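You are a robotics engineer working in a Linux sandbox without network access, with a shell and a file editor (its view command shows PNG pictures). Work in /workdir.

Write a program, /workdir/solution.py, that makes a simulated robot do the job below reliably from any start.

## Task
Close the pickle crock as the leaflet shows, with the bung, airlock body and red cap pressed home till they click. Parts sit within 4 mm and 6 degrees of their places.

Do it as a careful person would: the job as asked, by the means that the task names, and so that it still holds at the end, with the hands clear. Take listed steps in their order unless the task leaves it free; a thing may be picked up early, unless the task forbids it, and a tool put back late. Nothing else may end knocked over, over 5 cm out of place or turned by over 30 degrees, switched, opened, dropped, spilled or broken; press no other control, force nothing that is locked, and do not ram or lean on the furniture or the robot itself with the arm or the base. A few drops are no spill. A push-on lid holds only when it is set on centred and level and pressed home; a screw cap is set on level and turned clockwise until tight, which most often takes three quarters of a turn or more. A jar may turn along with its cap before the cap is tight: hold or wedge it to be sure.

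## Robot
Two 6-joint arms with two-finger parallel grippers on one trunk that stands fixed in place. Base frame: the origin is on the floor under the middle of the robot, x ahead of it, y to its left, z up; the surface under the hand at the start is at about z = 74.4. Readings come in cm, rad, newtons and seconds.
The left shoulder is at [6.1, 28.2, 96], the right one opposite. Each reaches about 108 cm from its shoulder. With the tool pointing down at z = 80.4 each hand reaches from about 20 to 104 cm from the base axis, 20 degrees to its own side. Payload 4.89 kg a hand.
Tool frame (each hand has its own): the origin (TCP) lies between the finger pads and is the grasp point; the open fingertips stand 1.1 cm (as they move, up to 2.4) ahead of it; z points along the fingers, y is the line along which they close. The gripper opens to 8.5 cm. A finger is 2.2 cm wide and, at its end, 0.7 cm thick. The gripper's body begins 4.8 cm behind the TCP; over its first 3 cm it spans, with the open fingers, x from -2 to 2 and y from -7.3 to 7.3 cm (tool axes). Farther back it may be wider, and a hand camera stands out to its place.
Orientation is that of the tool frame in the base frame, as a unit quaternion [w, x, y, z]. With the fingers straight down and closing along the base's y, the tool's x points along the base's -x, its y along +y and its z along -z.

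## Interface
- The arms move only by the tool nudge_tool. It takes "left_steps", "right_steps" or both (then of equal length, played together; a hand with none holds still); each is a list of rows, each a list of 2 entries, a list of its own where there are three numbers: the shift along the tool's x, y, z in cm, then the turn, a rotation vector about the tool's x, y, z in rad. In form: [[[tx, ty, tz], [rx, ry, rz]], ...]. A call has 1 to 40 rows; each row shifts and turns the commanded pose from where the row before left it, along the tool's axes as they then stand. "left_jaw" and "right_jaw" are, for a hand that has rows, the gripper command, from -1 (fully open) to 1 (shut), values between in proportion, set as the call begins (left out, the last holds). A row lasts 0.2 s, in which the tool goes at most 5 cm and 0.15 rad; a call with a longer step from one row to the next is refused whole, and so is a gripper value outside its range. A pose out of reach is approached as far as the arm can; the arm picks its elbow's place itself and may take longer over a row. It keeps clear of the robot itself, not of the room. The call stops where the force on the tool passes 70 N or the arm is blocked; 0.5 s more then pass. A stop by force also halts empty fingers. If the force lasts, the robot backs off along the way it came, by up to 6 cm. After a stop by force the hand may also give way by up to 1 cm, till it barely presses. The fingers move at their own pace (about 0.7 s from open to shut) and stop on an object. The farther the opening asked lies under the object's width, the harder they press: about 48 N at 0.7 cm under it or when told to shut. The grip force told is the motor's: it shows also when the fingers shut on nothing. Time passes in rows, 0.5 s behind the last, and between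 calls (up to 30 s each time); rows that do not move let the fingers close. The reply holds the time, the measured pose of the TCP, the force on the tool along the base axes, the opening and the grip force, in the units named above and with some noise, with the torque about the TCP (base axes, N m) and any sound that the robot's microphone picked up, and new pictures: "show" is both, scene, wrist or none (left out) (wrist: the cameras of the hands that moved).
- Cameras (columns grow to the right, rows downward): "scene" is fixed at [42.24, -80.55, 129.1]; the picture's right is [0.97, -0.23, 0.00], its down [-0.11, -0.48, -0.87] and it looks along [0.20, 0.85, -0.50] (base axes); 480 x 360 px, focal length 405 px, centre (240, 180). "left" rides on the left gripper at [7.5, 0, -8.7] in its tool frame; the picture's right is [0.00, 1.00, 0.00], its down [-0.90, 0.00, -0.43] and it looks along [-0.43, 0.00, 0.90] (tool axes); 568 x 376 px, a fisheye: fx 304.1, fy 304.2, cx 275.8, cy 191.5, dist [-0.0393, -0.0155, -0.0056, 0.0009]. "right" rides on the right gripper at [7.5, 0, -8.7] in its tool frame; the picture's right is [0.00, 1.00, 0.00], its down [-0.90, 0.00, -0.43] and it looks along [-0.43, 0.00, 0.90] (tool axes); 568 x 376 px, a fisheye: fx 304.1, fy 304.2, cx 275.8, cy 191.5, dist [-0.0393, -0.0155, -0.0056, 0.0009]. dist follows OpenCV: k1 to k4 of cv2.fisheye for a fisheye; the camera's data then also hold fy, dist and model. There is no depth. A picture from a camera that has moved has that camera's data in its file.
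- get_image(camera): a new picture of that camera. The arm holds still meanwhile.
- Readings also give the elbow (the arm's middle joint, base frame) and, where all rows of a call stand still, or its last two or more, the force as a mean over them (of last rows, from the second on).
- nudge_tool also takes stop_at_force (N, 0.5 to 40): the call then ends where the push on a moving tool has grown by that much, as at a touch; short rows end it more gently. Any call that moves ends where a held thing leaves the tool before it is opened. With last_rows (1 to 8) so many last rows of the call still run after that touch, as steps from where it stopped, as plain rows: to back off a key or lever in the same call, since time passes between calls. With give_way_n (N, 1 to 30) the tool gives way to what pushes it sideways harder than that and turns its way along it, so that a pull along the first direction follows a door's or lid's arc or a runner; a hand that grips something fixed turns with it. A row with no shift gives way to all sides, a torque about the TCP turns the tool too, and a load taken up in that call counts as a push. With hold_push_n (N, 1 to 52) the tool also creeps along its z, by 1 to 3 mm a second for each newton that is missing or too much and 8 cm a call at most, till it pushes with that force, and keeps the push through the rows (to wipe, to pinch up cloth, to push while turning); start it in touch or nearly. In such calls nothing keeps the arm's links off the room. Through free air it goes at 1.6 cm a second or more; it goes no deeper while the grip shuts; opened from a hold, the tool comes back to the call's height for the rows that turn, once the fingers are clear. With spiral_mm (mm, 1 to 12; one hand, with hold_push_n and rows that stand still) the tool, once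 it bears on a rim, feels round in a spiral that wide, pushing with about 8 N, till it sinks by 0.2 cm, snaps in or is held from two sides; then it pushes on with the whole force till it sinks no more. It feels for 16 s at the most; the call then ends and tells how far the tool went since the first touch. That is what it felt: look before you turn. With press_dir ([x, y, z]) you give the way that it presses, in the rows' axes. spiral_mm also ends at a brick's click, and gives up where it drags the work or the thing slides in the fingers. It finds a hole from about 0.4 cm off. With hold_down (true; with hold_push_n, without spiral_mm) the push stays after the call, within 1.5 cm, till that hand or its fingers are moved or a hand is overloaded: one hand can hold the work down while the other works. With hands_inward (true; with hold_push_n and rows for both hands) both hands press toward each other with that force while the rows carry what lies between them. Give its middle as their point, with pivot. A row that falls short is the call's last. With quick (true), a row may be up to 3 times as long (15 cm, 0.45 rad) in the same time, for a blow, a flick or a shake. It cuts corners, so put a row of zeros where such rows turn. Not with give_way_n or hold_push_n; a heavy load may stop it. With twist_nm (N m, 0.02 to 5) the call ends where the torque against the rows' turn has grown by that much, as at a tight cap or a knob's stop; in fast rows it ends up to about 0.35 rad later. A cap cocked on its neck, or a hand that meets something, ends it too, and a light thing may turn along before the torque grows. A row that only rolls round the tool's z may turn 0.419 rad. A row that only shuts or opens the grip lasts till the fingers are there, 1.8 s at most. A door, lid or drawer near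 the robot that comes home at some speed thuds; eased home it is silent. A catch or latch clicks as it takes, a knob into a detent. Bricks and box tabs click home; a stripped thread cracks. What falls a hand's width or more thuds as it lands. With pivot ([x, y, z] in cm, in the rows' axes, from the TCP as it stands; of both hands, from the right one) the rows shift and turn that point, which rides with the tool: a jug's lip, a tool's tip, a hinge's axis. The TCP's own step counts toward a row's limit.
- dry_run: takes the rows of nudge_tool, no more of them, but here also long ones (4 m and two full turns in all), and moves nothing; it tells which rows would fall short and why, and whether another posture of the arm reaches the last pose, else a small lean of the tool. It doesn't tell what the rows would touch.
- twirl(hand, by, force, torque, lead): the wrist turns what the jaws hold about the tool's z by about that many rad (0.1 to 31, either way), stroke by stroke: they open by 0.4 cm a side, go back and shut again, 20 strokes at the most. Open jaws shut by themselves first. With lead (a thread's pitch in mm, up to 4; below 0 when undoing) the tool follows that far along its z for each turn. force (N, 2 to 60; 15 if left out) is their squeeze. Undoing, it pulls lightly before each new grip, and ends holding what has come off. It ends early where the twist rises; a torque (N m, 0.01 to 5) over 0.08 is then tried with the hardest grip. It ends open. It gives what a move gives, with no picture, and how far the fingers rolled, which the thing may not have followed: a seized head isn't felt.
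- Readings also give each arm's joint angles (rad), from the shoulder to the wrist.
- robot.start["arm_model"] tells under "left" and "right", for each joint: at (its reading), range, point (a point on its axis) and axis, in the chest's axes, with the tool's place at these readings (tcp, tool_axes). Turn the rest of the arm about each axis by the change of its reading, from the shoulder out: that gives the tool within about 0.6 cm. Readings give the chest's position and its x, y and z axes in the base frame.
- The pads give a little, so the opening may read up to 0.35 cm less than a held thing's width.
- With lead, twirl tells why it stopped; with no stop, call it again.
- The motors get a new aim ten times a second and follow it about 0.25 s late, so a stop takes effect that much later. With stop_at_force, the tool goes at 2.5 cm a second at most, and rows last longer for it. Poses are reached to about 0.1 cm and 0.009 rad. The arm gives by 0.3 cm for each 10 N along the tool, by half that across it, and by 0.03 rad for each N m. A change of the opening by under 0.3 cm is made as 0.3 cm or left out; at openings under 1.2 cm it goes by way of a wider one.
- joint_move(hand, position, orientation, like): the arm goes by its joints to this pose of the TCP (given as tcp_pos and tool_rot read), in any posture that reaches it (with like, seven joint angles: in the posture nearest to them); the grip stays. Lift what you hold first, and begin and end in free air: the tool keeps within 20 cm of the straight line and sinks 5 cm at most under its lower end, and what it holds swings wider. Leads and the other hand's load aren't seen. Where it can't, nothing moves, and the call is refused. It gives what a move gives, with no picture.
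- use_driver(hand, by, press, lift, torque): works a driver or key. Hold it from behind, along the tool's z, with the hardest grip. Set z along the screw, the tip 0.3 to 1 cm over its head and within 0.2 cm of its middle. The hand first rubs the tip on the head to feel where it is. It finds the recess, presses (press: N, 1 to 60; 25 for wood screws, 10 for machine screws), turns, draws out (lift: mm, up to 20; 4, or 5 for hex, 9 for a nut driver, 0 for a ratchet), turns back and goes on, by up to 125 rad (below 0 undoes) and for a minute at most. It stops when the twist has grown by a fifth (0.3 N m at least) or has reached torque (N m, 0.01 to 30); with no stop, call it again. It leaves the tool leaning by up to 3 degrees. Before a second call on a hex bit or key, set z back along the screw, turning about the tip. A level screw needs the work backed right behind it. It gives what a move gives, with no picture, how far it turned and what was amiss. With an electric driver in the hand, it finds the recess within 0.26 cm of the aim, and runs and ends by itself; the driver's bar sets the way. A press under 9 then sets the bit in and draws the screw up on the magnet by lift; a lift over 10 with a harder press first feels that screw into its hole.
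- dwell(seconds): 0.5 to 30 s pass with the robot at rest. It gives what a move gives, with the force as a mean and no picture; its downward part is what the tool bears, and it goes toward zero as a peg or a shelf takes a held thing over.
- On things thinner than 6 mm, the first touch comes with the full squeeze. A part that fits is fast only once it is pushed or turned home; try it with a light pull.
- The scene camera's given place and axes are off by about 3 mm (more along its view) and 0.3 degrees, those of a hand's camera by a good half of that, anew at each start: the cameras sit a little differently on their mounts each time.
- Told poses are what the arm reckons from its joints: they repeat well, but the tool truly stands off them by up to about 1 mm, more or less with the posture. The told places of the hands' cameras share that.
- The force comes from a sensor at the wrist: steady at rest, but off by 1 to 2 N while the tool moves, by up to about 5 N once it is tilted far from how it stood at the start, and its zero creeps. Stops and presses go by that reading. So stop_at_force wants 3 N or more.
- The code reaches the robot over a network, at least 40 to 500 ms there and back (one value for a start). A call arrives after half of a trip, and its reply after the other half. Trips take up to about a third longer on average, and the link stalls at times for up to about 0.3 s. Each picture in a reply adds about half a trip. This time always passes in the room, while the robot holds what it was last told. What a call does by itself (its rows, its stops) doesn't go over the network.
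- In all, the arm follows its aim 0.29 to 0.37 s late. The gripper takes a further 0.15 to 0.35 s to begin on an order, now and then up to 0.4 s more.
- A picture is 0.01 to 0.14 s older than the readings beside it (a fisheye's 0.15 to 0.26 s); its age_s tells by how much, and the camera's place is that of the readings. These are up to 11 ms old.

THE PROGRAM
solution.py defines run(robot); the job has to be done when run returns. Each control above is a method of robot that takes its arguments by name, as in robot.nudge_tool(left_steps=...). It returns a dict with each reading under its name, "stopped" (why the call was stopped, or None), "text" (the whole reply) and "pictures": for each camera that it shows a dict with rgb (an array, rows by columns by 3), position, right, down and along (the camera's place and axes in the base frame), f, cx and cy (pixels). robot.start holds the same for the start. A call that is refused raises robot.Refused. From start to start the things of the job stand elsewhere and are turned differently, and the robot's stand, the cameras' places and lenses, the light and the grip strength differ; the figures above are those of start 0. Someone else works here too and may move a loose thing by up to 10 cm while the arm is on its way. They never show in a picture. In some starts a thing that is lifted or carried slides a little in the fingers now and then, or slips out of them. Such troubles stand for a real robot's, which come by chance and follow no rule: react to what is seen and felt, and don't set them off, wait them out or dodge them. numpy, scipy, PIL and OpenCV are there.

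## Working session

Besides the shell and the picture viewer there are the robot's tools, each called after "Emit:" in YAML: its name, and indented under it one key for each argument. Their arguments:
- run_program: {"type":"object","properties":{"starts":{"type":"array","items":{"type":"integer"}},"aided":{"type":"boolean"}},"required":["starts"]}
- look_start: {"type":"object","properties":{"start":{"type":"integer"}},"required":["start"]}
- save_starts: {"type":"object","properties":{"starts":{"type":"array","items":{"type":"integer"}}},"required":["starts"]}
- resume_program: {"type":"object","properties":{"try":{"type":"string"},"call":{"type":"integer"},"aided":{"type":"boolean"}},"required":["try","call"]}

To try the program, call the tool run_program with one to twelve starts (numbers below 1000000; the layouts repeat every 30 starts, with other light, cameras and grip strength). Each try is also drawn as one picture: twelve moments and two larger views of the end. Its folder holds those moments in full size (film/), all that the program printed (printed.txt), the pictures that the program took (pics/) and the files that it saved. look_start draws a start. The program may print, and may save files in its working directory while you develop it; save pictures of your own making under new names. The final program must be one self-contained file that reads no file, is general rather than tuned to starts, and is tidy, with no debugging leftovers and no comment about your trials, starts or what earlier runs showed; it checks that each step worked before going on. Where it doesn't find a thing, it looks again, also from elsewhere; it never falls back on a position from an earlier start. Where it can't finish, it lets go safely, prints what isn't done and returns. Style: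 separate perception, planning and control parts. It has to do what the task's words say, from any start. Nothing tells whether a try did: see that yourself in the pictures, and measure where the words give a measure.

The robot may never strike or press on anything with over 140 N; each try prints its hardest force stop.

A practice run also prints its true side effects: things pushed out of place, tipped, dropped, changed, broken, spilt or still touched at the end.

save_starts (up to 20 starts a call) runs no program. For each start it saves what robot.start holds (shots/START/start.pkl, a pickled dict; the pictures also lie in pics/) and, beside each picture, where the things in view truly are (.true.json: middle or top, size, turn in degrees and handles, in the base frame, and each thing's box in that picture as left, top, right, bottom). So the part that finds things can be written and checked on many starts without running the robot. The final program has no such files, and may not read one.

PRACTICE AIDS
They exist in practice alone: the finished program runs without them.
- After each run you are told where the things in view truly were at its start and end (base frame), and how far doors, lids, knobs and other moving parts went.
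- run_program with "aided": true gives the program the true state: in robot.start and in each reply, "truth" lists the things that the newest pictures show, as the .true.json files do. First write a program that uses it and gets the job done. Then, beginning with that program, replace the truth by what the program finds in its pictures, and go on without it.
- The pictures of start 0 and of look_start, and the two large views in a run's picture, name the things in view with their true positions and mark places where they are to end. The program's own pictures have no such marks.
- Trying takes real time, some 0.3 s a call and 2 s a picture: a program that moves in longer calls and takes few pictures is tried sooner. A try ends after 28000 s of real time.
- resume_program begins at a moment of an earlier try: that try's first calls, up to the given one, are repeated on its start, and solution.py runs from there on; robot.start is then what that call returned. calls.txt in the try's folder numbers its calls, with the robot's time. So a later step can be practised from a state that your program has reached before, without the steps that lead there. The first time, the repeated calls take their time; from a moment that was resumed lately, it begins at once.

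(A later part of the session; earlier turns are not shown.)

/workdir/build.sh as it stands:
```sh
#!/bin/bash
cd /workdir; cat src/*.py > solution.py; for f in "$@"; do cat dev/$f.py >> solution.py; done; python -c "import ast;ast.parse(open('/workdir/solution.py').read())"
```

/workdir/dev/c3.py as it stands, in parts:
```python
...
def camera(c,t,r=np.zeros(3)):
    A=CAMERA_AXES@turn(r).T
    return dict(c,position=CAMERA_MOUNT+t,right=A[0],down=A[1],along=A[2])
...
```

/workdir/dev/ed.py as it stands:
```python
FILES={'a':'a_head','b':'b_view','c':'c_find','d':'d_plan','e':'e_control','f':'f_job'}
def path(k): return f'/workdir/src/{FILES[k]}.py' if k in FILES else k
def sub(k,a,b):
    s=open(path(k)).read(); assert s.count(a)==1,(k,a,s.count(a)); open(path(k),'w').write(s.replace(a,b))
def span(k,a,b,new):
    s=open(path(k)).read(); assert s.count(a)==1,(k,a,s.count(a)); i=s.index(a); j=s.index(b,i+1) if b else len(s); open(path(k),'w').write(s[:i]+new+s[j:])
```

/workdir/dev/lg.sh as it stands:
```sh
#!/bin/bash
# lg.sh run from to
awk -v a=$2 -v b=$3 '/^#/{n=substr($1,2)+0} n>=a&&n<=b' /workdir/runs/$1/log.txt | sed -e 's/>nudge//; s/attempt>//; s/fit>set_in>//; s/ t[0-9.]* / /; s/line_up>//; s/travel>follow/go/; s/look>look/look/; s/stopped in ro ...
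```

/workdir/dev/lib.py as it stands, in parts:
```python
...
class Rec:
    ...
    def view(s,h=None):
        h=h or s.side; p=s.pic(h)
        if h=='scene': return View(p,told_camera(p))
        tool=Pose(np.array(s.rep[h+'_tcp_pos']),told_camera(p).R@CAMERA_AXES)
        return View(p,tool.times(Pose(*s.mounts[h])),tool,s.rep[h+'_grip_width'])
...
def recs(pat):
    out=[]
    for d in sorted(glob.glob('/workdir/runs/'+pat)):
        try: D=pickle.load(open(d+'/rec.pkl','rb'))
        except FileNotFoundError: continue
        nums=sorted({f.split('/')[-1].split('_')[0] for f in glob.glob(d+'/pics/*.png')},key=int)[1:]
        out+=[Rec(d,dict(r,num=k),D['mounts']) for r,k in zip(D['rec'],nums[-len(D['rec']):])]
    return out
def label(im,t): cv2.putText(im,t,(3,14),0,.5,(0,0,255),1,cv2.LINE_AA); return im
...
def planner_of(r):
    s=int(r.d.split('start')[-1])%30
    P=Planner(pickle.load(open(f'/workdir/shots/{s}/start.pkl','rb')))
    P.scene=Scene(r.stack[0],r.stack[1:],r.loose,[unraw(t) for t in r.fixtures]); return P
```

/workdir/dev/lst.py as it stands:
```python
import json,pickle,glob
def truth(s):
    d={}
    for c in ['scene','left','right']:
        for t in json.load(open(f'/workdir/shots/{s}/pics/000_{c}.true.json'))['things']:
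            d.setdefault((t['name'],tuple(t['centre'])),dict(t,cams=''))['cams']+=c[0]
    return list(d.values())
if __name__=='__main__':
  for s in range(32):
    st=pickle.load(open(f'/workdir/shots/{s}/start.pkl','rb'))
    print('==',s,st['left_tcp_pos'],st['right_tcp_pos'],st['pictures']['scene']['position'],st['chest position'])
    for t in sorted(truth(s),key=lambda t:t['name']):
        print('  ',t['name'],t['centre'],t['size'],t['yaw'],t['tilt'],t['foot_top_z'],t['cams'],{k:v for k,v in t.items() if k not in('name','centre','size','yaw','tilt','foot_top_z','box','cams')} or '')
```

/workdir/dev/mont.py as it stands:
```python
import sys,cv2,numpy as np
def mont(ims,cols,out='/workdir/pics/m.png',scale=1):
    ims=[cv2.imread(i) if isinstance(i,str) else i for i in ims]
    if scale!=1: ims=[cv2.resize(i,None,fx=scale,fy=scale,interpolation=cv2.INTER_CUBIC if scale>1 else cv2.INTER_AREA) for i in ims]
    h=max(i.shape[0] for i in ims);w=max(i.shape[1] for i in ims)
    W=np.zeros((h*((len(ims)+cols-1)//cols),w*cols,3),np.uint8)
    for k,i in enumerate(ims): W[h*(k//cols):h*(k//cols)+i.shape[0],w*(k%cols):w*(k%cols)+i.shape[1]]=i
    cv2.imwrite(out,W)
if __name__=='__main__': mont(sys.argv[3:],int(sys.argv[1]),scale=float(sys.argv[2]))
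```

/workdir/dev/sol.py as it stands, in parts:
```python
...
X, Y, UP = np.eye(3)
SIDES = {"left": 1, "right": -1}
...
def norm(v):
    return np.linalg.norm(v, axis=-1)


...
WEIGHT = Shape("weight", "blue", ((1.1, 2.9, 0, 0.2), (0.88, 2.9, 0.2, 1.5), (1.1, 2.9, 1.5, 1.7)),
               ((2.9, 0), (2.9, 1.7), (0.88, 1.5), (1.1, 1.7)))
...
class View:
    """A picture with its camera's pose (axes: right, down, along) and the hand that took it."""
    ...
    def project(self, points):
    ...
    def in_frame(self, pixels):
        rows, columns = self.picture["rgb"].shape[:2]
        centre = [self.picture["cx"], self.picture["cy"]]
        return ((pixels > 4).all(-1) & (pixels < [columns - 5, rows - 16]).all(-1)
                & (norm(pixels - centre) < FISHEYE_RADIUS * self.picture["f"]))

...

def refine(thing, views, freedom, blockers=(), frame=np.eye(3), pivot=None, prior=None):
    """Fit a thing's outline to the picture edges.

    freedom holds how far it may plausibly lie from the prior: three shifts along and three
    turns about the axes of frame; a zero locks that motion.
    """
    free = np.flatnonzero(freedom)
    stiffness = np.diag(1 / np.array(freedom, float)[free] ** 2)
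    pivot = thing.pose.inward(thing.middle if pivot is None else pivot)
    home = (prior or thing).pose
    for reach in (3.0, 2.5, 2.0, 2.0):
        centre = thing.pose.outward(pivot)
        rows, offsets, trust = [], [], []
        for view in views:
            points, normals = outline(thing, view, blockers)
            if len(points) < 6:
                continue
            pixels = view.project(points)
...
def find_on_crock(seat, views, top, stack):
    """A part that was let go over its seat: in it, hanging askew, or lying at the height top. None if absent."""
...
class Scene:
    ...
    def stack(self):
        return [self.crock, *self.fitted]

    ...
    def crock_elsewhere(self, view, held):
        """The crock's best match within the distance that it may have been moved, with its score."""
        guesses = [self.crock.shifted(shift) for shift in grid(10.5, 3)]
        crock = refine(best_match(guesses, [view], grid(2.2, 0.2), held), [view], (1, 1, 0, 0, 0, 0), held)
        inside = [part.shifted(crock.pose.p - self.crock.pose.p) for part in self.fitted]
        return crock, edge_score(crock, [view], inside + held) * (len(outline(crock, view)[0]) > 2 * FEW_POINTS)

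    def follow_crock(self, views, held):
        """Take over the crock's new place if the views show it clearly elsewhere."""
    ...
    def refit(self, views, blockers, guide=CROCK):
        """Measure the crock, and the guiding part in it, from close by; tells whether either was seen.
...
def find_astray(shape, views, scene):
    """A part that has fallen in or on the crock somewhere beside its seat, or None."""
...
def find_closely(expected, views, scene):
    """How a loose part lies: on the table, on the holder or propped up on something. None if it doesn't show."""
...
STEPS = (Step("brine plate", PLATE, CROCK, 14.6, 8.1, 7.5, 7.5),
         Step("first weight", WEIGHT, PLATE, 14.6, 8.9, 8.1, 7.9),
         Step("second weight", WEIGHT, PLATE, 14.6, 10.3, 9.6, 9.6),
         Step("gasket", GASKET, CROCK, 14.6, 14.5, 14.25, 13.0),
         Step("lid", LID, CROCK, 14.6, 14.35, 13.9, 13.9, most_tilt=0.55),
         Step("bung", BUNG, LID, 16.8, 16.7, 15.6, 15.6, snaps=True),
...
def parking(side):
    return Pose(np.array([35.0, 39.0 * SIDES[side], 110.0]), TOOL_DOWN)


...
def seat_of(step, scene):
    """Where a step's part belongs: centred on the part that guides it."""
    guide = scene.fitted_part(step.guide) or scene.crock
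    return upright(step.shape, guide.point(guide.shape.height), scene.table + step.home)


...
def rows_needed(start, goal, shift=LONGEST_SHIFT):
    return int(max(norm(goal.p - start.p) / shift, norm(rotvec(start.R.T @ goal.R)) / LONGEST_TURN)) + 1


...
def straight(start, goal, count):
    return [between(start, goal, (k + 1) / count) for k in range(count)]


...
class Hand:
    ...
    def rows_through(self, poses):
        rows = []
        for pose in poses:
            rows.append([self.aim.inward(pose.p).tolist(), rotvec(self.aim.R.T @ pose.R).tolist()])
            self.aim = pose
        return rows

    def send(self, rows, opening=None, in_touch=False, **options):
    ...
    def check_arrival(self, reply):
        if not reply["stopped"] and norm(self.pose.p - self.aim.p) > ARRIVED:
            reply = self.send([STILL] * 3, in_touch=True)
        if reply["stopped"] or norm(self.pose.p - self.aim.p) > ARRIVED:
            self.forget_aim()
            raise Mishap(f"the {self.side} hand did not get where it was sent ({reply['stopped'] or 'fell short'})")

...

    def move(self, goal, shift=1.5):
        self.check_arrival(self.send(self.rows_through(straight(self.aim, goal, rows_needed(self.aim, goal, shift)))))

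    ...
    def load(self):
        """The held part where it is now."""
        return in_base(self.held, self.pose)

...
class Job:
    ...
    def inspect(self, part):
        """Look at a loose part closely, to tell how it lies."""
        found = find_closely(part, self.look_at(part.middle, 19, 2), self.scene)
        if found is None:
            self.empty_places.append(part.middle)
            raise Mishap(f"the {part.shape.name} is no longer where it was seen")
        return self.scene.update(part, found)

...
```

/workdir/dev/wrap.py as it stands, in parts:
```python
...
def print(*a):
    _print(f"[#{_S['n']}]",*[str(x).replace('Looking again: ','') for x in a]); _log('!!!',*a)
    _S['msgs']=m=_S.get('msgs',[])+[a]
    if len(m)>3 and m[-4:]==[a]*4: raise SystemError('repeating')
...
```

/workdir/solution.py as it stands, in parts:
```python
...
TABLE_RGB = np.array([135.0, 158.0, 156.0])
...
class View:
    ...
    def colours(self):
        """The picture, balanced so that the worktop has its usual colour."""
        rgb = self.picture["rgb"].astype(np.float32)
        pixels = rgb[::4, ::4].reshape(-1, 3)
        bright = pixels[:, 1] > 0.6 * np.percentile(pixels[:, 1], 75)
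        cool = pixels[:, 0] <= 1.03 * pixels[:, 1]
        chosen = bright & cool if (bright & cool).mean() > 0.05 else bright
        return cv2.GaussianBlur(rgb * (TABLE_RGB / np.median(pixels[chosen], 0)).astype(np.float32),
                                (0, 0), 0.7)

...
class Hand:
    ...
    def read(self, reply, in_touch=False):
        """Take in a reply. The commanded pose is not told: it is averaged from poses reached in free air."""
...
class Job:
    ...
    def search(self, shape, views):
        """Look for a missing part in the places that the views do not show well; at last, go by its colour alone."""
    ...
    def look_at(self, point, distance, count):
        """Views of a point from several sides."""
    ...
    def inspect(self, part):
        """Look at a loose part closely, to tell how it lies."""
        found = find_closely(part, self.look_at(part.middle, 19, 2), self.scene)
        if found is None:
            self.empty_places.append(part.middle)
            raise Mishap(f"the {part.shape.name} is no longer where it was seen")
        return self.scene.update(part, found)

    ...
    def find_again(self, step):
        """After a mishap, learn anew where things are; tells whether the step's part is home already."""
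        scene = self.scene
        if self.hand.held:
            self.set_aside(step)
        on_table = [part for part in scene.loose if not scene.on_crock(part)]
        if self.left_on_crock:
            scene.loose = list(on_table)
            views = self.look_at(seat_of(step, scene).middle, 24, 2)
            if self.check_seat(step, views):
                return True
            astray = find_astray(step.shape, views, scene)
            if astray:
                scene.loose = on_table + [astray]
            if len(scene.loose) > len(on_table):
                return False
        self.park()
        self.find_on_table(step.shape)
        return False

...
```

Emit:
run_program:
  starts: [315,301,306,324,327,314,312,316,328,317]

```text
start 315: the program ran to its end; ended at 439 s after 182 calls; force stops 0; side effects: none; picture: runs/030_start315/film.png
truly, at the start (base frame, cm): pickle crock middle [70.1, -23.1, 80.3], turned -99.0 degrees; brine plate middle [57.8, -2.5, 75.5], turned 159.0 degrees; crock weight middle [63.6, 14.9, 73.9], turned -147.0 degrees; crock weight middle [78.0, 7.0, 73.9], turned 88.0 degrees; crock gasket middle [84.3, -7.8, 73.5], turned -99.0 degrees; crock lid middle [78.0, -45.6, 74.5], turned -94.0 degrees; airlock float middle [56.8, -32.7, 74.6], turned 8.0 degrees; rubber bung middle [49.6, -22.4, 74.3], turned -118.0 degrees; airlock body middle [48.0, -32.1, 74.8], turned -168.0 degrees; airlock cap middle [36.2, -38.9, 73.7], turned 115.0 degrees; airlock holder middle [63.0, -53.8, 74.2], turned -103.0 degrees
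truly, at the end (base frame, cm): pickle crock middle [70.1, -23.1, 80.3], turned -99.0 degrees; brine plate middle [70.1, -23.1, 83.0], turned 129.0 degrees; crock weight middle [70.1, -23.0, 83.6], turned -170.0 degrees; crock gasket middle [70.2, -23.0, 86.5], turned -98.0 degrees; crock lid middle [70.2, -23.2, 88.4], turned -79.0 degrees; airlock float middle [70.3, -23.2, 94.0], turned 8.0 degrees; rubber bung middle [70.2, -23.2, 89.9], turned -135.0 degrees; airlock body middle [70.2, -23.2, 92.8], turned -167.0 degrees; airlock cap middle [70.2, -23.2, 96.2], turned 130.0 degrees
[#60] the gasket slipped out of the fingers.
[#182] The crock is closed.

start 301: the program ran to its end; ended at 462 s after 184 calls; force stops 0; side effects: none; picture: runs/030_start301/film.png
truly, at the start (base frame, cm): pickle crock middle [82.8, 29.0, 80.9], turned -90.0 degrees; brine plate middle [59.7, 16.4, 76.1], turned 105.0 degrees; crock weight middle [66.3, 63.6, 74.4], turned 137.0 degrees; crock weight middle [48.3, 38.7, 74.4], turned -89.0 degrees; crock gasket middle [74.1, 48.8, 74.0], turned -75.0 degrees; crock lid middle [94.6, 12.2, 75.0], turned -70.0 degrees; airlock float middle [80.4, 5.4, 75.2], turned 178.0 degrees; rubber bung middle [95.1, 39.8, 74.8], turned -57.0 degrees; airlock body middle [72.4, 11.3, 75.3], turned -127.0 degrees; airlock cap middle [68.3, -11.1, 74.3], turned -180.0 degrees; airlock holder middle [87.7, -4.0, 74.8], turned -76.0 degrees
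truly, at the end (base frame, cm): pickle crock middle [82.8, 28.9, 80.9], turned -90.0 degrees; crock gasket middle [82.8, 29.0, 87.0], turned -89.0 degrees; crock lid middle [82.8, 28.9, 88.9], turned -55.0 degrees; airlock float middle [82.8, 28.9, 94.5], turned -169.0 degrees; rubber bung middle [82.8, 28.9, 90.4], turned -43.0 degrees; airlock body middle [82.8, 28.9, 93.3], turned -166.0 degrees; airlock cap middle [82.8, 28.9, 96.7], turned -149.0 degrees
[#12] the fingers did not get hold of the brine plate.
[#184] The crock is closed.

start 306: the program ran to its end; ended at 430 s after 182 calls; force stops 0; side effects: none; picture: runs/030_start306/film.png
truly, at the start (base frame, cm): pickle crock middle [58.1, -20.5, 81.0], turned -108.0 degrees; brine plate middle [57.7, 3.6, 76.2], turned 106.0 degrees; crock weight middle [71.1, -6.4, 74.6], turned -100.0 degrees; crock weight middle [74.1, 9.1, 74.6], turned 79.0 degrees; crock gasket middle [88.0, -0.3, 74.2], turned 87.0 degrees; crock lid middle [80.1, -39.4, 75.2], turned -101.0 degrees; airlock float middle [71.7, -20.1, 75.3], turned -129.0 degrees; rubber bung middle [63.8, -59.7, 75.0], turned 111.0 degrees; airlock body middle [81.3, -26.9, 75.5], turned 90.0 degrees; airlock cap middle [51.4, -43.7, 74.4], turned -1.0 degrees; airlock holder middle [67.8, -50.2, 74.9], turned -101.0 degrees
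truly, at the end (base frame, cm): pickle crock middle [58.1, -20.5, 81.0], turned -108.0 degrees; crock gasket middle [58.1, -20.7, 87.2], turned 88.0 degrees; crock lid middle [58.2, -20.6, 89.1], turned -71.0 degrees; airlock float middle [58.3, -20.6, 94.7], turned -38.0 degrees; rubber bung middle [58.2, -20.6, 90.6], turned -158.0 degrees; airlock body middle [58.2, -20.6, 93.5], turned 59.0 degrees; airlock cap middle [58.2, -20.5, 96.9], turned 29.0 degrees
[#182] The crock is closed.

start 324: the program ran to its end; ended at 465 s after 182 calls; force stops 0; side effects: none; picture: runs/030_start324/film.png
truly, at the start (base frame, cm): pickle crock middle [83.5, 10.7, 81.0], turned 7.0 degrees; brine plate middle [72.1, 30.4, 76.2], turned -78.0 degrees; crock weight middle [77.0, 49.3, 74.5], turned 163.0 degrees; crock weight middle [93.2, 46.9, 74.5], turned -124.0 degrees; crock gasket middle [88.9, 32.1, 74.1], turned -77.0 degrees; crock lid middle [97.1, -4.5, 75.1], turned -172.0 degrees; airlock float middle [83.5, -3.6, 75.3], turned -54.0 degrees; rubber bung middle [102.8, 11.2, 74.9], turned -156.0 degrees; airlock body middle [64.4, 15.5, 75.4], turned 76.0 degrees; airlock cap middle [76.1, -9.4, 74.4], turned -126.0 degrees
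truly, at the end (base frame, cm): pickle crock middle [83.5, 10.7, 81.0], turned 7.0 degrees; crock gasket middle [83.6, 10.8, 87.1], turned -92.0 degrees; crock lid middle [83.5, 10.6, 89.0], turned -172.0 degrees; rubber bung middle [83.5, 10.6, 90.5], turned -147.0 degrees; airlock body middle [83.5, 10.6, 93.4], turned 88.0 degrees; airlock cap middle [83.5, 10.6, 96.8], turned -111.0 degrees
[#182] The crock is closed.

start 327: the program ran to its end; ended at 502 s after 197 calls; force stops 0; side effects: none; picture: runs/030_start327/film.png
truly, at the start (base frame, cm): pickle crock middle [84.4, 11.2, 82.1], turned 83.0 degrees; brine plate middle [61.1, 10.4, 77.3], turned -110.0 degrees; crock weight middle [81.3, 49.9, 75.7], turned 142.0 degrees; crock weight middle [63.6, 46.4, 75.7], turned -15.0 degrees; crock gasket middle [77.4, 31.9, 75.3], turned -108.0 degrees; crock lid middle [91.0, -6.9, 76.3], turned -82.0 degrees; airlock float middle [71.9, 1.1, 76.4], turned -111.0 degrees; rubber bung middle [94.3, -18.9, 76.1], turned 23.0 degrees; airlock body middle [75.6, -12.6, 76.6], turned 160.0 degrees; airlock cap middle [51.5, -8.3, 75.5], turned -131.0 degrees
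truly, at the end (base frame, cm): pickle crock middle [84.4, 11.2, 82.1], turned 83.0 degrees; crock gasket middle [84.5, 11.3, 88.3], turned -137.0 degrees; crock lid middle [84.6, 11.2, 90.2], turned -67.0 degrees; airlock float middle [84.6, 11.2, 95.7], turned -114.0 degrees; rubber bung middle [84.6, 11.2, 91.7], turned 37.0 degrees; airlock body middle [84.6, 11.2, 94.5], turned -136.0 degrees; airlock cap middle [84.6, 11.2, 97.9], turned -116.0 degrees
[#7] the brine plate is no longer where it was seen.
[#197] The crock is closed.

start 314: the program ran to its end; ended at 423 s after 196 calls; force stops 0; side effects: none; picture: runs/030_start314/film.png
truly, at the start (base frame, cm): pickle crock middle [53.1, 4.3, 82.2], turned -65.0 degrees; brine plate middle [61.4, 25.5, 77.4], turned -25.0 degrees; crock weight middle [57.3, 39.5, 75.7], turned -102.0 degrees; crock weight middle [68.2, 40.4, 75.7], turned -48.0 degrees; crock gasket middle [82.0, 17.1, 75.3], turned -70.0 degrees; crock lid middle [88.6, -18.3, 76.3], turned -170.0 degrees; airlock float middle [65.3, -15.1, 76.5], turned -87.0 degrees; rubber bung middle [91.7, 1.1, 76.1], turned -101.0 degrees; airlock body middle [78.7, 4.8, 76.6], turned 101.0 degrees; airlock cap middle [70.4, -7.9, 75.6], turned -32.0 degrees; airlock holder middle [77.2, -24.3, 76.1], turned -81.0 degrees; crock leaflet middle [104.8, 17.2, 88.2], turned -81.0 degrees
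truly, at the end (base frame, cm): pickle crock middle [53.1, 4.3, 82.2], turned -64.0 degrees; brine plate middle [53.3, 4.3, 84.9], turned -55.0 degrees; crock weight middle [53.3, 4.3, 83.7], turned -146.0 degrees; crock weight middle [53.3, 4.4, 85.4], turned -93.0 degrees; crock gasket middle [53.1, 4.5, 88.3], turned -85.0 degrees; crock lid middle [53.1, 4.3, 90.2], turned -140.0 degrees; airlock float middle [53.0, 4.3, 95.8], turned -70.0 degrees; rubber bung middle [53.1, 4.3, 91.7], turned -115.0 degrees; airlock body middle [53.1, 4.3, 94.6], turned 14.0 degrees; airlock cap middle [53.1, 4.3, 98.0], turned -16.0 degrees
[#196] The crock is closed.

start 312: the program ran to its end; ended at 533 s after 231 calls; force stops 0; side effects: none; picture: runs/030_start312/film.png
truly, at the start (base frame, cm): pickle crock middle [83.5, -18.2, 81.5], turned 78.0 degrees; brine plate middle [51.9, 11.3, 76.7], turned 36.0 degrees; crock weight middle [78.4, 18.7, 75.1], turned 166.0 degrees; crock weight middle [94.9, 13.8, 75.1], turned -125.0 degrees; crock gasket middle [78.9, 1.8, 74.7], turned -81.0 degrees; crock lid middle [81.5, -35.1, 75.7], turned -106.0 degrees; airlock float middle [70.5, -22.5, 75.8], turned -68.0 degrees; rubber bung middle [56.2, -25.8, 75.5], turned -177.0 degrees; airlock body middle [70.3, -12.2, 76.0], turned -45.0 degrees; airlock cap middle [44.2, -37.1, 74.9], turned 156.0 degrees; airlock holder middle [66.7, -44.3, 75.4], turned -105.0 degrees
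truly, at the end (base frame, cm): pickle crock middle [83.5, -18.2, 81.5], turned 78.0 degrees; crock weight middle [83.5, -18.1, 84.8], turned 151.0 degrees; crock gasket middle [83.5, -18.1, 87.7], turned -96.0 degrees; crock lid middle [83.7, -18.2, 89.6], turned -91.0 degrees; airlock float middle [83.6, -18.1, 95.1], turned -115.0 degrees; rubber bung middle [83.7, -18.2, 91.1], turned -162.0 degrees; airlock body middle [83.7, -18.2, 93.9], turned -150.0 degrees; airlock cap middle [83.7, -18.2, 97.4], turned -174.0 degrees
[#231] The crock is closed.

start 316: the program ran to its end; ended at 411 s after 163 calls; force stops 0; side effects: none; picture: runs/030_start316/film.png
truly, at the start (base frame, cm): pickle crock middle [61.5, 8.4, 82.3], turned -115.0 degrees; brine plate middle [83.2, 5.2, 77.5], turned -90.0 degrees; crock weight middle [63.1, 31.6, 75.8], turned -51.0 degrees; crock weight middle [90.2, 31.5, 75.8], turned 77.0 degrees; crock gasket middle [84.1, 19.9, 75.4], turned -97.0 degrees; crock lid middle [74.1, -12.5, 76.4], turned -8.0 degrees; airlock float middle [51.4, -7.4, 76.6], turned 145.0 degrees; rubber bung middle [40.0, -19.3, 76.2], turned 15.0 degrees; airlock body middle [57.1, -27.7, 76.8], turned -49.0 degrees; airlock cap middle [60.3, -10.3, 75.7], turned -54.0 degrees; airlock holder middle [68.2, -29.5, 76.2], turned -96.0 degrees
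truly, at the end (base frame, cm): pickle crock middle [61.5, 8.4, 82.3], turned -115.0 degrees; brine plate middle [61.7, 8.2, 85.0], turned -90.0 degrees; crock weight middle [61.7, 8.2, 85.5], turned 47.0 degrees; crock lid middle [61.6, 8.4, 90.3], turned 7.0 degrees; airlock float middle [61.7, 8.2, 95.9], turned 146.0 degrees; rubber bung middle [61.6, 8.4, 91.8], turned 30.0 degrees; airlock body middle [61.6, 8.4, 94.7], turned -136.0 degrees; airlock cap middle [61.6, 8.4, 98.1], turned -39.0 degrees
[#163] The crock is closed.

start 328: the program ran to its end; ended at 484 s after 198 calls; force stops 0; side effects: none; picture: runs/030_start328/film.png
truly, at the start (base frame, cm): pickle crock middle [70.3, 9.7, 80.3], turned -83.0 degrees; brine plate middle [51.2, 22.2, 75.5], turned 128.0 degrees; crock weight middle [65.3, 24.6, 73.9], turned -19.0 degrees; crock weight middle [52.5, 37.6, 73.9], turned -150.0 degrees; crock gasket middle [71.9, 41.4, 73.5], turned 33.0 degrees; crock lid middle [78.5, -7.5, 74.5], turned 97.0 degrees; airlock float middle [57.0, 11.5, 74.6], turned -50.0 degrees; rubber bung middle [82.2, 11.6, 74.3], turned -34.0 degrees; airlock body middle [87.9, -27.6, 74.8], turned -51.0 degrees; airlock cap middle [63.2, -11.3, 73.7], turned -96.0 degrees
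truly, at the end (base frame, cm): pickle crock middle [70.3, 9.7, 80.3], turned -83.0 degrees; crock gasket middle [70.4, 9.9, 86.5], turned 3.0 degrees; crock lid middle [70.5, 9.8, 88.4], turned 113.0 degrees; airlock float middle [70.5, 9.7, 94.0], turned 22.0 degrees; rubber bung middle [70.5, 9.8, 89.9], turned -15.0 degrees; airlock body middle [70.5, 9.8, 92.8], turned -135.0 degrees; airlock cap middle [70.5, 9.8, 96.2], turned -80.0 degrees
[#198] The crock is closed.

start 317: the program ran to its end; ended at 449 s after 199 calls; force stops 0; side effects: none; picture: runs/030_start317/film.png
truly, at the start (base frame, cm): pickle crock middle [63.4, -0.7, 80.5], turned 170.0 degrees; brine plate middle [54.2, 21.6, 75.7], turned 55.0 degrees; crock weight middle [83.7, 18.3, 74.0], turned 14.0 degrees; crock weight middle [82.5, 30.0, 74.0], turned 54.0 degrees; crock gasket middle [79.7, -1.6, 73.6], turned 84.0 degrees; crock lid middle [70.1, -23.8, 74.6], turned -95.0 degrees; airlock float middle [62.6, -11.9, 74.8], turned 98.0 degrees; rubber bung middle [45.7, -24.4, 74.4], turned -16.0 degrees; airlock body middle [84.6, -16.5, 74.9], turned -24.0 degrees; airlock cap middle [80.5, -34.3, 73.9], turned -164.0 degrees; airlock holder middle [64.4, -41.2, 74.4], turned -98.0 degrees
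truly, at the end (base frame, cm): pickle crock middle [63.4, -0.7, 80.5], turned 170.0 degrees; brine plate middle [63.4, -0.8, 83.2], turned 41.0 degrees; crock weight middle [63.5, -0.8, 82.0], turned -1.0 degrees; crock weight middle [63.3, -0.9, 83.7], turned 25.0 degrees; crock gasket middle [63.4, -0.5, 86.6], turned 83.0 degrees; crock lid middle [63.5, -0.8, 88.5], turned -65.0 degrees; airlock float middle [63.6, -0.7, 94.1], turned 110.0 degrees; rubber bung middle [63.5, -0.8, 90.0], turned 14.0 degrees; airlock body middle [63.5, -0.8, 92.9], turned -135.0 degrees; airlock cap middle [63.5, -0.8, 96.3], turned -135.0 degrees
[#199] The crock is closed.
```

```bash
cd /workdir/dev && cat > /tmp/p.py <<'E'
from lib import *
ims=[]
for pat in ('030_start324','027_start108'):
    R=[r for r in recs(pat) if len(r.stack)>=8]
    for r in R:
        try: v=r.view()
        except Exception as e: continue
        body=r.stack[7]
        c=v.project(body.middle+UP*1.5)
        if norm(v.camera.p-body.middle)<25 and v.in_frame(c[None])[0]:
            im=cv2.getRectSubPix(np.ascontiguousarray(v.picture['rgb'][...,::-1]),(160,160),tuple(c.tolist()))
            ims.append(label(cv2.resize(im,None,fx=2,fy=2,interpolation=cv2.INTER_CUBIC),pat[-3:]+' '+r.num))
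print(len(ims)); import inspect; print(inspect.signature(mont)); mont(ims,4)
E
./py
```

```text
8
(ims, cols, out='/workdir/pics/m.png', scale=1)
```

View /workdir/runs/030_start324/film.png

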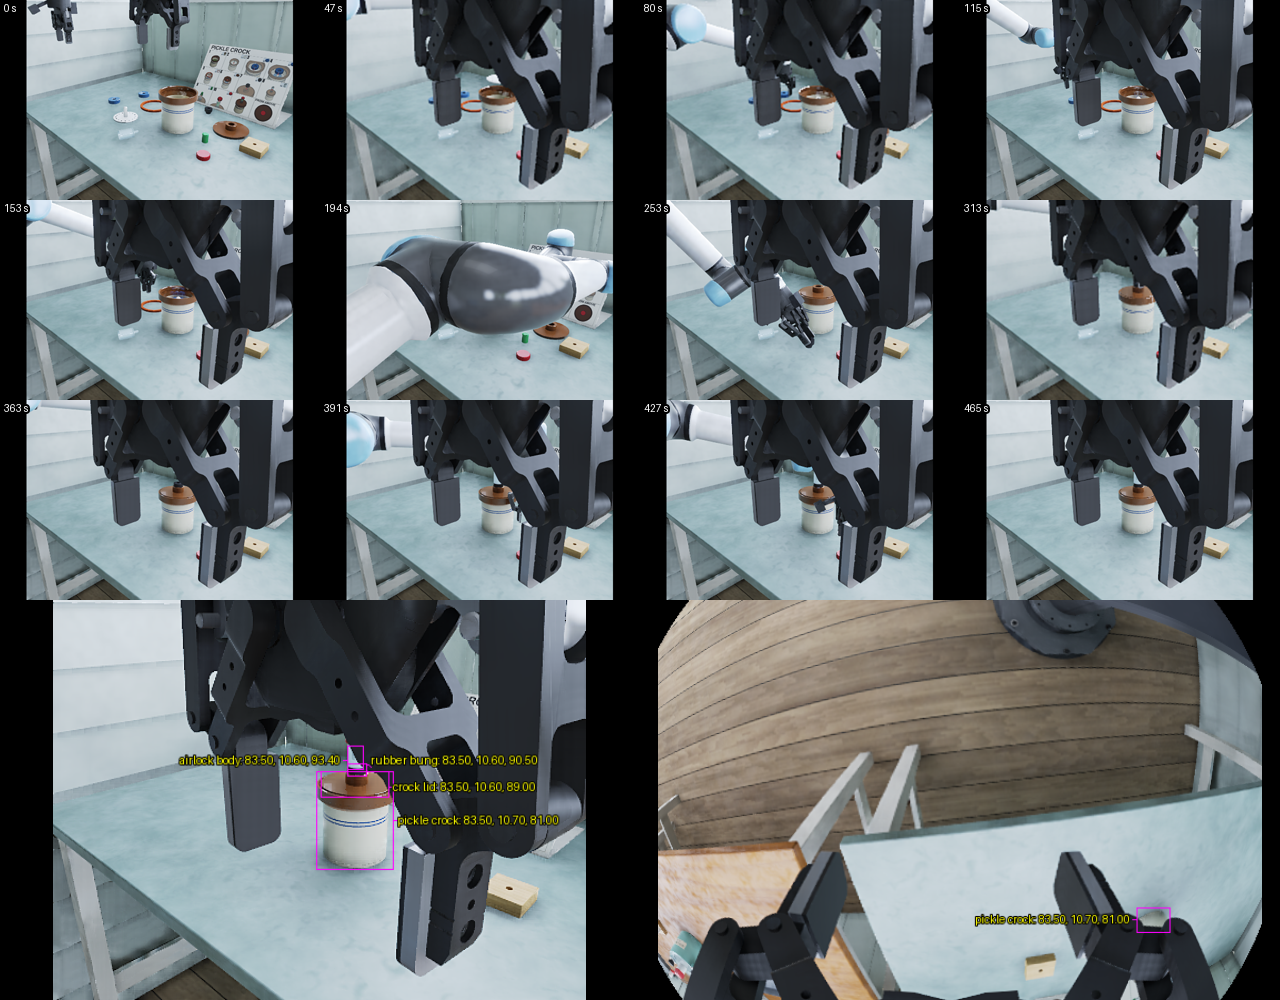

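View /workdir/pics/m.png

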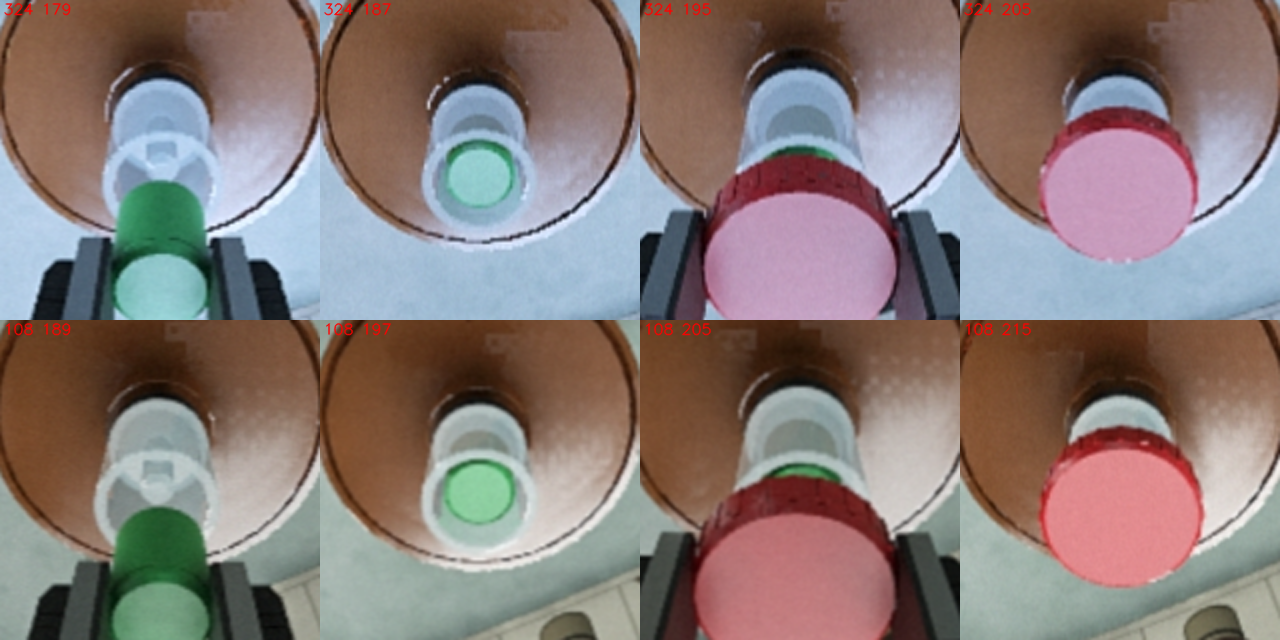

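```bash
cd /workdir/dev && cat > /tmp/p.py <<'E'
from lib import *
for s in list(range(300,330)):
    st=pickle.load(open(f'/workdir/shots/{s}/start.pkl','rb'))
    p=np.array(st['pictures']['scene']['position'])
    print(s,p,round(min(norm(p-parking(h).p-UP*10) for h in SIDES),1))
E
./py
```

```text
300 [ 37.76 -76.55 116.9 ] 37.8
301 [ 48.02 -56.86 110.49] 24.1
302 [  12.7  -116.3   128.31] 80.9
303 [  -1.83 -199.36  123.91] 164.6
304 [ 13.49 -88.51 131.78] 55.3
305 [ 55.   -89.86 118.98] 54.7
306 [ -21.55 -110.82  123.79] 91.5
307 [ 29.52 -88.42 139.76] 53.5
308 [ 14.05 -92.47 118.02] 57.5
309 [   1.1  -136.47  154.65] 108.9
310 [ 22.01 -57.16 126.73] 23.3
311 [  -4.73 -100.35  124.47] 73.2
312 [  3.9  -65.66 116.03] 41.2
313 [  10.35 -103.12  139.56] 71.4
314 [  54.68 -111.29  147.76] 79.9
315 [-31.63 -83.23 145.36] 83.9
316 [ -41.22 -118.3   144.58] 112.7
317 [  36.17 -119.22  116.43] 80.3
318 [ 14.73 -56.   125.35] 27.0
319 [-15.74 -95.33 125.31] 76.0
320 [ 14.95 -76.27 108.68] 43.8
321 [  32.01 -113.94  116.09] 75.1
322 [ 25.   -51.12 117.86] 15.9
323 [  1.07 -63.17 123.69] 41.8
324 [ 26.32 -49.73 117.84] 14.0
325 [ -25.   -134.87  125.74] 113.2
326 [ -2.93 -65.49 111.78] 47.0
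327 [  4.06 -90.2  113.08] 60.2
328 [ 23.15 -74.46 120.73] 37.4
329 [  17.82 -118.97  118.14] 81.8
```

```bash
cd /workdir/dev && cat > /tmp/p.py <<'E'
from lib import *
import traceback,warnings
R=recs('030_start324')
r=[r for r in R if 'scene' in r.rep['pictures'] and len(r.stack)==2][0]
sc=planner_of(r).scene
v=r.view('scene'); rng=np.random.default_rng(0)
for name,im in (('black',np.zeros((360,480,3),np.uint8)),('noise',rng.normal(0,2,(360,480,3)).clip(0,255).astype(np.uint8)),('dark',rng.normal(12,4,(360,480,3)).clip(0,255).astype(np.uint8)),('white',np.full((360,480,3),255,np.uint8))):
    w=View(dict(v.picture,rgb=im),v.camera); before=sc.crock.pose.p
    try:
        print(name,sc.crock_elsewhere(w,[])[1]); sc.follow_crock([w],[]); print(norm(sc.crock.pose.p-before))
    except Exception as e: print(name,'CRASH',repr(e))
for name,f in (('closely',lambda:find_closely(sc.loose[0],[],sc)),('astray',lambda:find_astray(WEIGHT,[],sc)),('refit',lambda:sc.refit([],[])),('oncrock',lambda:find_on_crock(seat_of(STEPS[1],sc),[],90,sc.stack))):
    try: print(name,f())
    except Exception as e: print(name,'CRASH',repr(e))
# best false match in a blocked fixed camera
for r in R:
    if 'scene' in r.rep['pictures'] and r.stack:
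        s=planner_of(r).scene; c,score=s.crock_elsewhere(r.view('scene'),[])
        print(f'{score:.2f}/{norm(c.pose.p-s.crock.pose.p):.0f}',end=' ')
E
./py 2>&1 | grep -v Warn; ./lg.sh 030_start301 5 26 170
```

```text
  return _methods._mean(a, axis=axis, dtype=dtype,
  ret = um.true_divide(
  return cv2.GaussianBlur(rgb * (TABLE_RGB / np.median(pixels[chosen], 0)).astype(np.float32),
  return cv2.GaussianBlur(rgb * (TABLE_RGB / np.median(pixels[chosen], 0)).astype(np.float32),
black 0.0
0.0
noise 0.0
0.0
dark 0.08885509456086084
0.0
white 0.0
0.0
closely CRASH AttributeError("'float' object has no attribute 'astype'")
astray CRASH ValueError('zero-size array to reduction operation minimum which has no identity')
refit False
oncrock None
0.27/2 0.29/2 0.27/1 0.27/1 0.27/1 0.25/1 0.25/1 0.25/1 0.25/1 0.25/1 0.26/1 0.28/2 0.19/11 0.41/1 0.29/2 0.23/2 0.17/2 0.11/2 0.10/8 0.08/4 0.23/2 0.25/1 0.25/1 0.25/1 0.25/1 0.24/1 0.25/1 0.24/1 0.25/1 0.25/1 0.24/1 0.25/1 0.25/1 
#5 l survey>move_together n5 [34.97, 38.94, 109.98] F [0.0, 0.2, 0.5] w 8.53 0.1 
 read_scene table 73.52 crock[82.9 29. ]; asket[74.1 48.9]; lid[94.8 12.2]; plate[59.9 16.3]; eight[48.3 38.7]; eight[66.2 63.7]; d cap[ 68.4 -11.1]; float[80.5 5.4]; bun
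#6 l pick>go n16 [59.85, 16.33, 84.0] F [0.5, 0.1, 0.7] w 3.16 0.0 
#7 l pick>look n2 [59.85, 16.33, 84.02] F [0.5, 0.3, 0.8] w 3.16 0.1 
 near brine plate@[59.73 16.37 76.02] lean0 moved[-0.13 0.03 0. ] sc0.45
#8 l pick>move n2 [59.73, 16.38, 82.46] F [0.6, 0.5, 0.2] w 3.16 0.1 
#9 l pick>lower n12 [59.73, 16.4, 78.58] F [-0.4, 0.2, 0.4] w 3.16 0.2 
#10 l pick>take n4 [59.72, 16.38, 78.47] F [0.1, 0.2, 0.3] w 0.69 0.0 
#11 l pick>take n1 [59.72, 16.38, 78.47] F [-0.3, 0.2, 0.2] w 3.21 0.0 
#12 l pick>rise n6 [59.7, 16.39, 83.99] F [0.2, 0.2, 0.4] w 3.21 0.1 
!!! Looking again: the fingers did not get hold of the brine plate.
#13 l again>park>go n16 [34.99, 39.03, 110.01] F [0.4, -0.5, 1.0] w 3.21 0.1 
#14 l again>find_on_table>survey>move_together n11 [71.94, 39.03, 108.03] F [-0.2, 0.6, 0.2] w 8.48 0.1 
#15 l again>find_on_table>survey>move_together n8 [72.01, 14.06, 108.06] F [-0.5, 0.0, 0.6] w 8.48 0.1 
#16 l again>find_on_table>survey>move_together n9 [46.05, 14.04, 108.0] F [0.0, 1.0, 0.9] w 8.48 0.1 
#17 l again>find_on_table>survey>move_together n8 [45.98, 39.08, 108.0] F [0.1, -0.2, 0.9] w 8.48 0.1 
#18 l again>find_on_table>survey>move_together n5 [34.97, 39.0, 109.95] F [-0.1, 0.2, 0.9] w 8.48 0.0 
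 read_scene table 73.52 crock[82.9 28.9]; asket[74.1 48.9]; lid[94.8 12.2]; plate[58.5 8.4]; eight[48.3 38.7]; eight[66.2 63.7]; d cap[ 68.4 -11.1]; float[80.5 5.4]; bung
#19 l inspect>look_at>go n18 [59.9, 7.7, 85.44] F [-0.3, -0.5, 1.5] w 8.48 0.0 
#20 l inspect>look_at>look n2 [59.89, 7.7, 85.47] F [-0.2, -0.6, 1.4] w 8.48 0.0 
#21 l inspect>look_at>go n14 [59.35, 9.75, 85.39] F [0.8, -0.5, 0.9] w 8.48 0.1 
#22 l inspect>look_at>look n2 [59.33, 9.71, 85.42] F [0.2, -0.6, 0.9] w 8.48 0.1 
 closely brine plate@[58.4 8.45 76.02] lean0 sc0.48
#23 l pick>go n12 [58.44, 8.44, 84.0] F [0.1, 0.4, 0.7] w 3.16 0.1 
#24 l pick>look n2 [58.44, 8.44, 84.03] F [0.2, 0.1, 0.9] w 3.16 0.1 
 near brine plate@[58.36 8.45 76.02] lean0 moved[-0.04 -0. 0. ] sc0.44
#25 l pick>move n1 [58.38, 8.45, 82.6] F [0.3, 0.6, 1.4] w 3.16 0.1 
#26 l pick>lower n12 [58.35, 8.46, 78.58] F [-0.5, -0.3, -0.2] w 3.16 0.0 
```

```bash
cd /workdir/dev && cat > /tmp/p.py <<'E'
from ed import *
sub('f','''        found = find_closely(part, self.look_at(part.middle, 19, 2), self.scene)
        if found is None:''','''        views = self.look_at(part.middle, 19, 2)
        found = views and find_closely(part, views, self.scene)
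        if not found:''')
sub('f','astray = find_astray(step.shape, views, scene)','astray = views and find_astray(step.shape, views, scene)')
sub('b','bright = pixels[:, 1] > 0.6','bright = pixels[:, 1] >= 0.6')
sub('b','''        return cv2.GaussianBlur(rgb * (TABLE_RGB / np.median(pixels[chosen], 0)).astype(np.float32),
                                (0, 0), 0.7)''','''        gains = TABLE_RGB / np.median(pixels[chosen], 0).clip(min=1)
        return cv2.GaussianBlur(rgb * gains.astype(np.float32), (0, 0), 0.7)''')
E
./py; cd /workdir; ./build.sh; cat > /tmp/u.py <<'E'
import ast,collections,re
src=open('/workdir/solution.py').read(); T=ast.parse(src)
loads=collections.Counter()
for n in ast.walk(T):
    if isinstance(n,ast.Name) and isinstance(n.ctx,ast.Load): loads[n.id]+=1
    if isinstance(n,ast.Attribute) and isinstance(n.ctx,ast.Load): loads[n.attr]+=1
for n in ast.walk(T):
    if isinstance(n,(ast.FunctionDef,ast.ClassDef)) and not loads[n.name]: print('unused def',n.name)
    if isinstance(n,ast.Name) and isinstance(n.ctx,ast.Store) and not loads[n.id] and n.id!='_': print('unused name',n.id,n.lineno)
    if isinstance(n,ast.Attribute) and isinstance(n.ctx,ast.Store) and not loads[n.attr]: print('unused attr',n.attr)
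    if isinstance(n,ast.alias) and not loads[n.asname or n.name]: print('unused import',n.name)
    if isinstance(n,ast.FunctionDef):
        used={m.id for m in ast.walk(n) if isinstance(m,ast.Name) and isinstance(m.ctx,ast.Load)}
        for a in n.args.args:
            if a.arg not in used: print('unused arg',n.name,a.arg)
        for m in ast.walk(n):
            if isinstance(m,ast.Name) and isinstance(m.ctx,ast.Store) and m.id not in used and m.id!='_': print('unused local',n.name,m.id)
        if n.end_lineno-n.lineno>35: print('long',n.name,n.end_lineno-n.lineno)
# default params never passed
calls=collections.defaultdict(list)
for n in ast.walk(T):
    if isinstance(n,ast.Call):
        calls[n.func.id if isinstance(n.func,ast.Name) else getattr(n.func,'attr','')].append(n)
for n in ast.walk(T):
    if isinstance(n,ast.FunctionDef) and n.args.defaults:
        args=[a.arg for a in n.args.args if a.arg!='self']
        for a in args[-len(n.args.defaults):]:
            k=args.index(a); passed=[len(c.args)>k or any(kw.arg==a for kw in c.keywords) for c in calls[n.name]]
            if not any(passed): print('never passed',n.name,a)
            if all(passed): print('default never used',n.name,a)
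import builtins
defined={n.id for n in ast.walk(T) if isinstance(n,ast.Name) and isinstance(n.ctx,ast.Store)}|{n.name for n in ast.walk(T) if isinstance(n,(ast.FunctionDef,ast.ClassDef))}|{n.arg for n in ast.walk(T) if isinstance(n,ast.arg)}|{n.asname or n.name for n in ast.walk(T) if isinstance(n,ast.alias)}|set(dir(builtins))
print('undefined',{n.id for n in ast.walk(T) if isinstance(n,ast.Name)}-defined)
print([l for l in src.splitlines() if re.search(r'truth|open\(|pickle\.|trial|debug|TODO|\bstart \d',l)])
E
python /tmp/u.py; grep -n '#' solution.py | grep -v '# ====' 
```

```text
unused def __init__
unused def __init__
unused def __init__
unused def __init__
unused def __init__
default never used edge_support blockers
default never used matches blockers
never passed refine prior
default never used find_near blockers
default never used colour_share blockers
default never used read_scene earlier
default never used hull count
default never used sees blockers
never passed __init__ blockers
default never used __init__ blockers
default never used find others
default never used viewpoints avoid
default never used follow opening
never passed move shift
undefined {'mishap', 'refusal'}
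[]
16:# Model: geometry helpers, the gripper and the parts
153:# The worktop's origin is the middle of its front edge; walls rise just beyond its left and back edges.
157:# The outline of the open fingers as the hand camera sees it, in the tool frame.
219:# Perception: cameras, edge fitting and finding things on the table
992:# Planning: the leaflet's steps, reach and clearance, grasps and routes
1019:    guide: Shape          # what it goes into or onto
1020:    clear: float          # above all that is already in the crock
1021:    entered: float        # below all that a badly aimed part could catch on
1022:    release: float        # as far down as the fingers can take it
1023:    home: float           # where it ends
1024:    most_tilt: float = 0  # how far the tool may lean from the vertical while setting it in
1041:CAP_RELEASES = ((1.0, 0.7), (0.7, 4.9))  # lean and height at which an upturned cap is let go to right it
1272:    stopover: Thing = None   # where it is set down, to be taken anew
1273:    makeshift: bool = False  # whether it is just pinched as it lies
1513:# Control: moving a hand, gripping, feeling and pressing
1711:# The job: the leaflet's steps in their order, each checked and retried
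1731:    # ---- getting about
1751:    # ---- looking
1826:    # ---- handling
1974:    # ---- the course of the job
```

```bash
cd /workdir/dev && grep -n "prior\|shift=" wrap.py | head; cat > /tmp/p.py <<'E'
from ed import *
sub('b','frame=np.eye(3), pivot=None, prior=None):','frame=np.eye(3), pivot=None):')
sub('b','''freedom holds how far it may plausibly lie from the prior: three shifts along and three
    turns about the axes of frame; a zero locks that motion.''','''freedom holds how far it may plausibly lie from its given pose: three shifts along and three
    turns about the axes of frame; a zero locks that motion.''')
sub('b','home = (prior or thing).pose','home = thing.pose')
sub('e','''    def move(self, goal, shift=1.5):
        self.check_arrival(self.send(self.rows_through(straight(self.aim, goal, rows_needed(self.aim, goal, shift)))))''','''    def move(self, goal):
        """Go slowly on a straight line."""
        self.check_arrival(self.send(self.rows_through(straight(self.aim, goal, rows_needed(self.aim, goal, 1.5)))))''')
E
./py; cd /workdir; ./build.sh wrap
```

```text
(no output)
```

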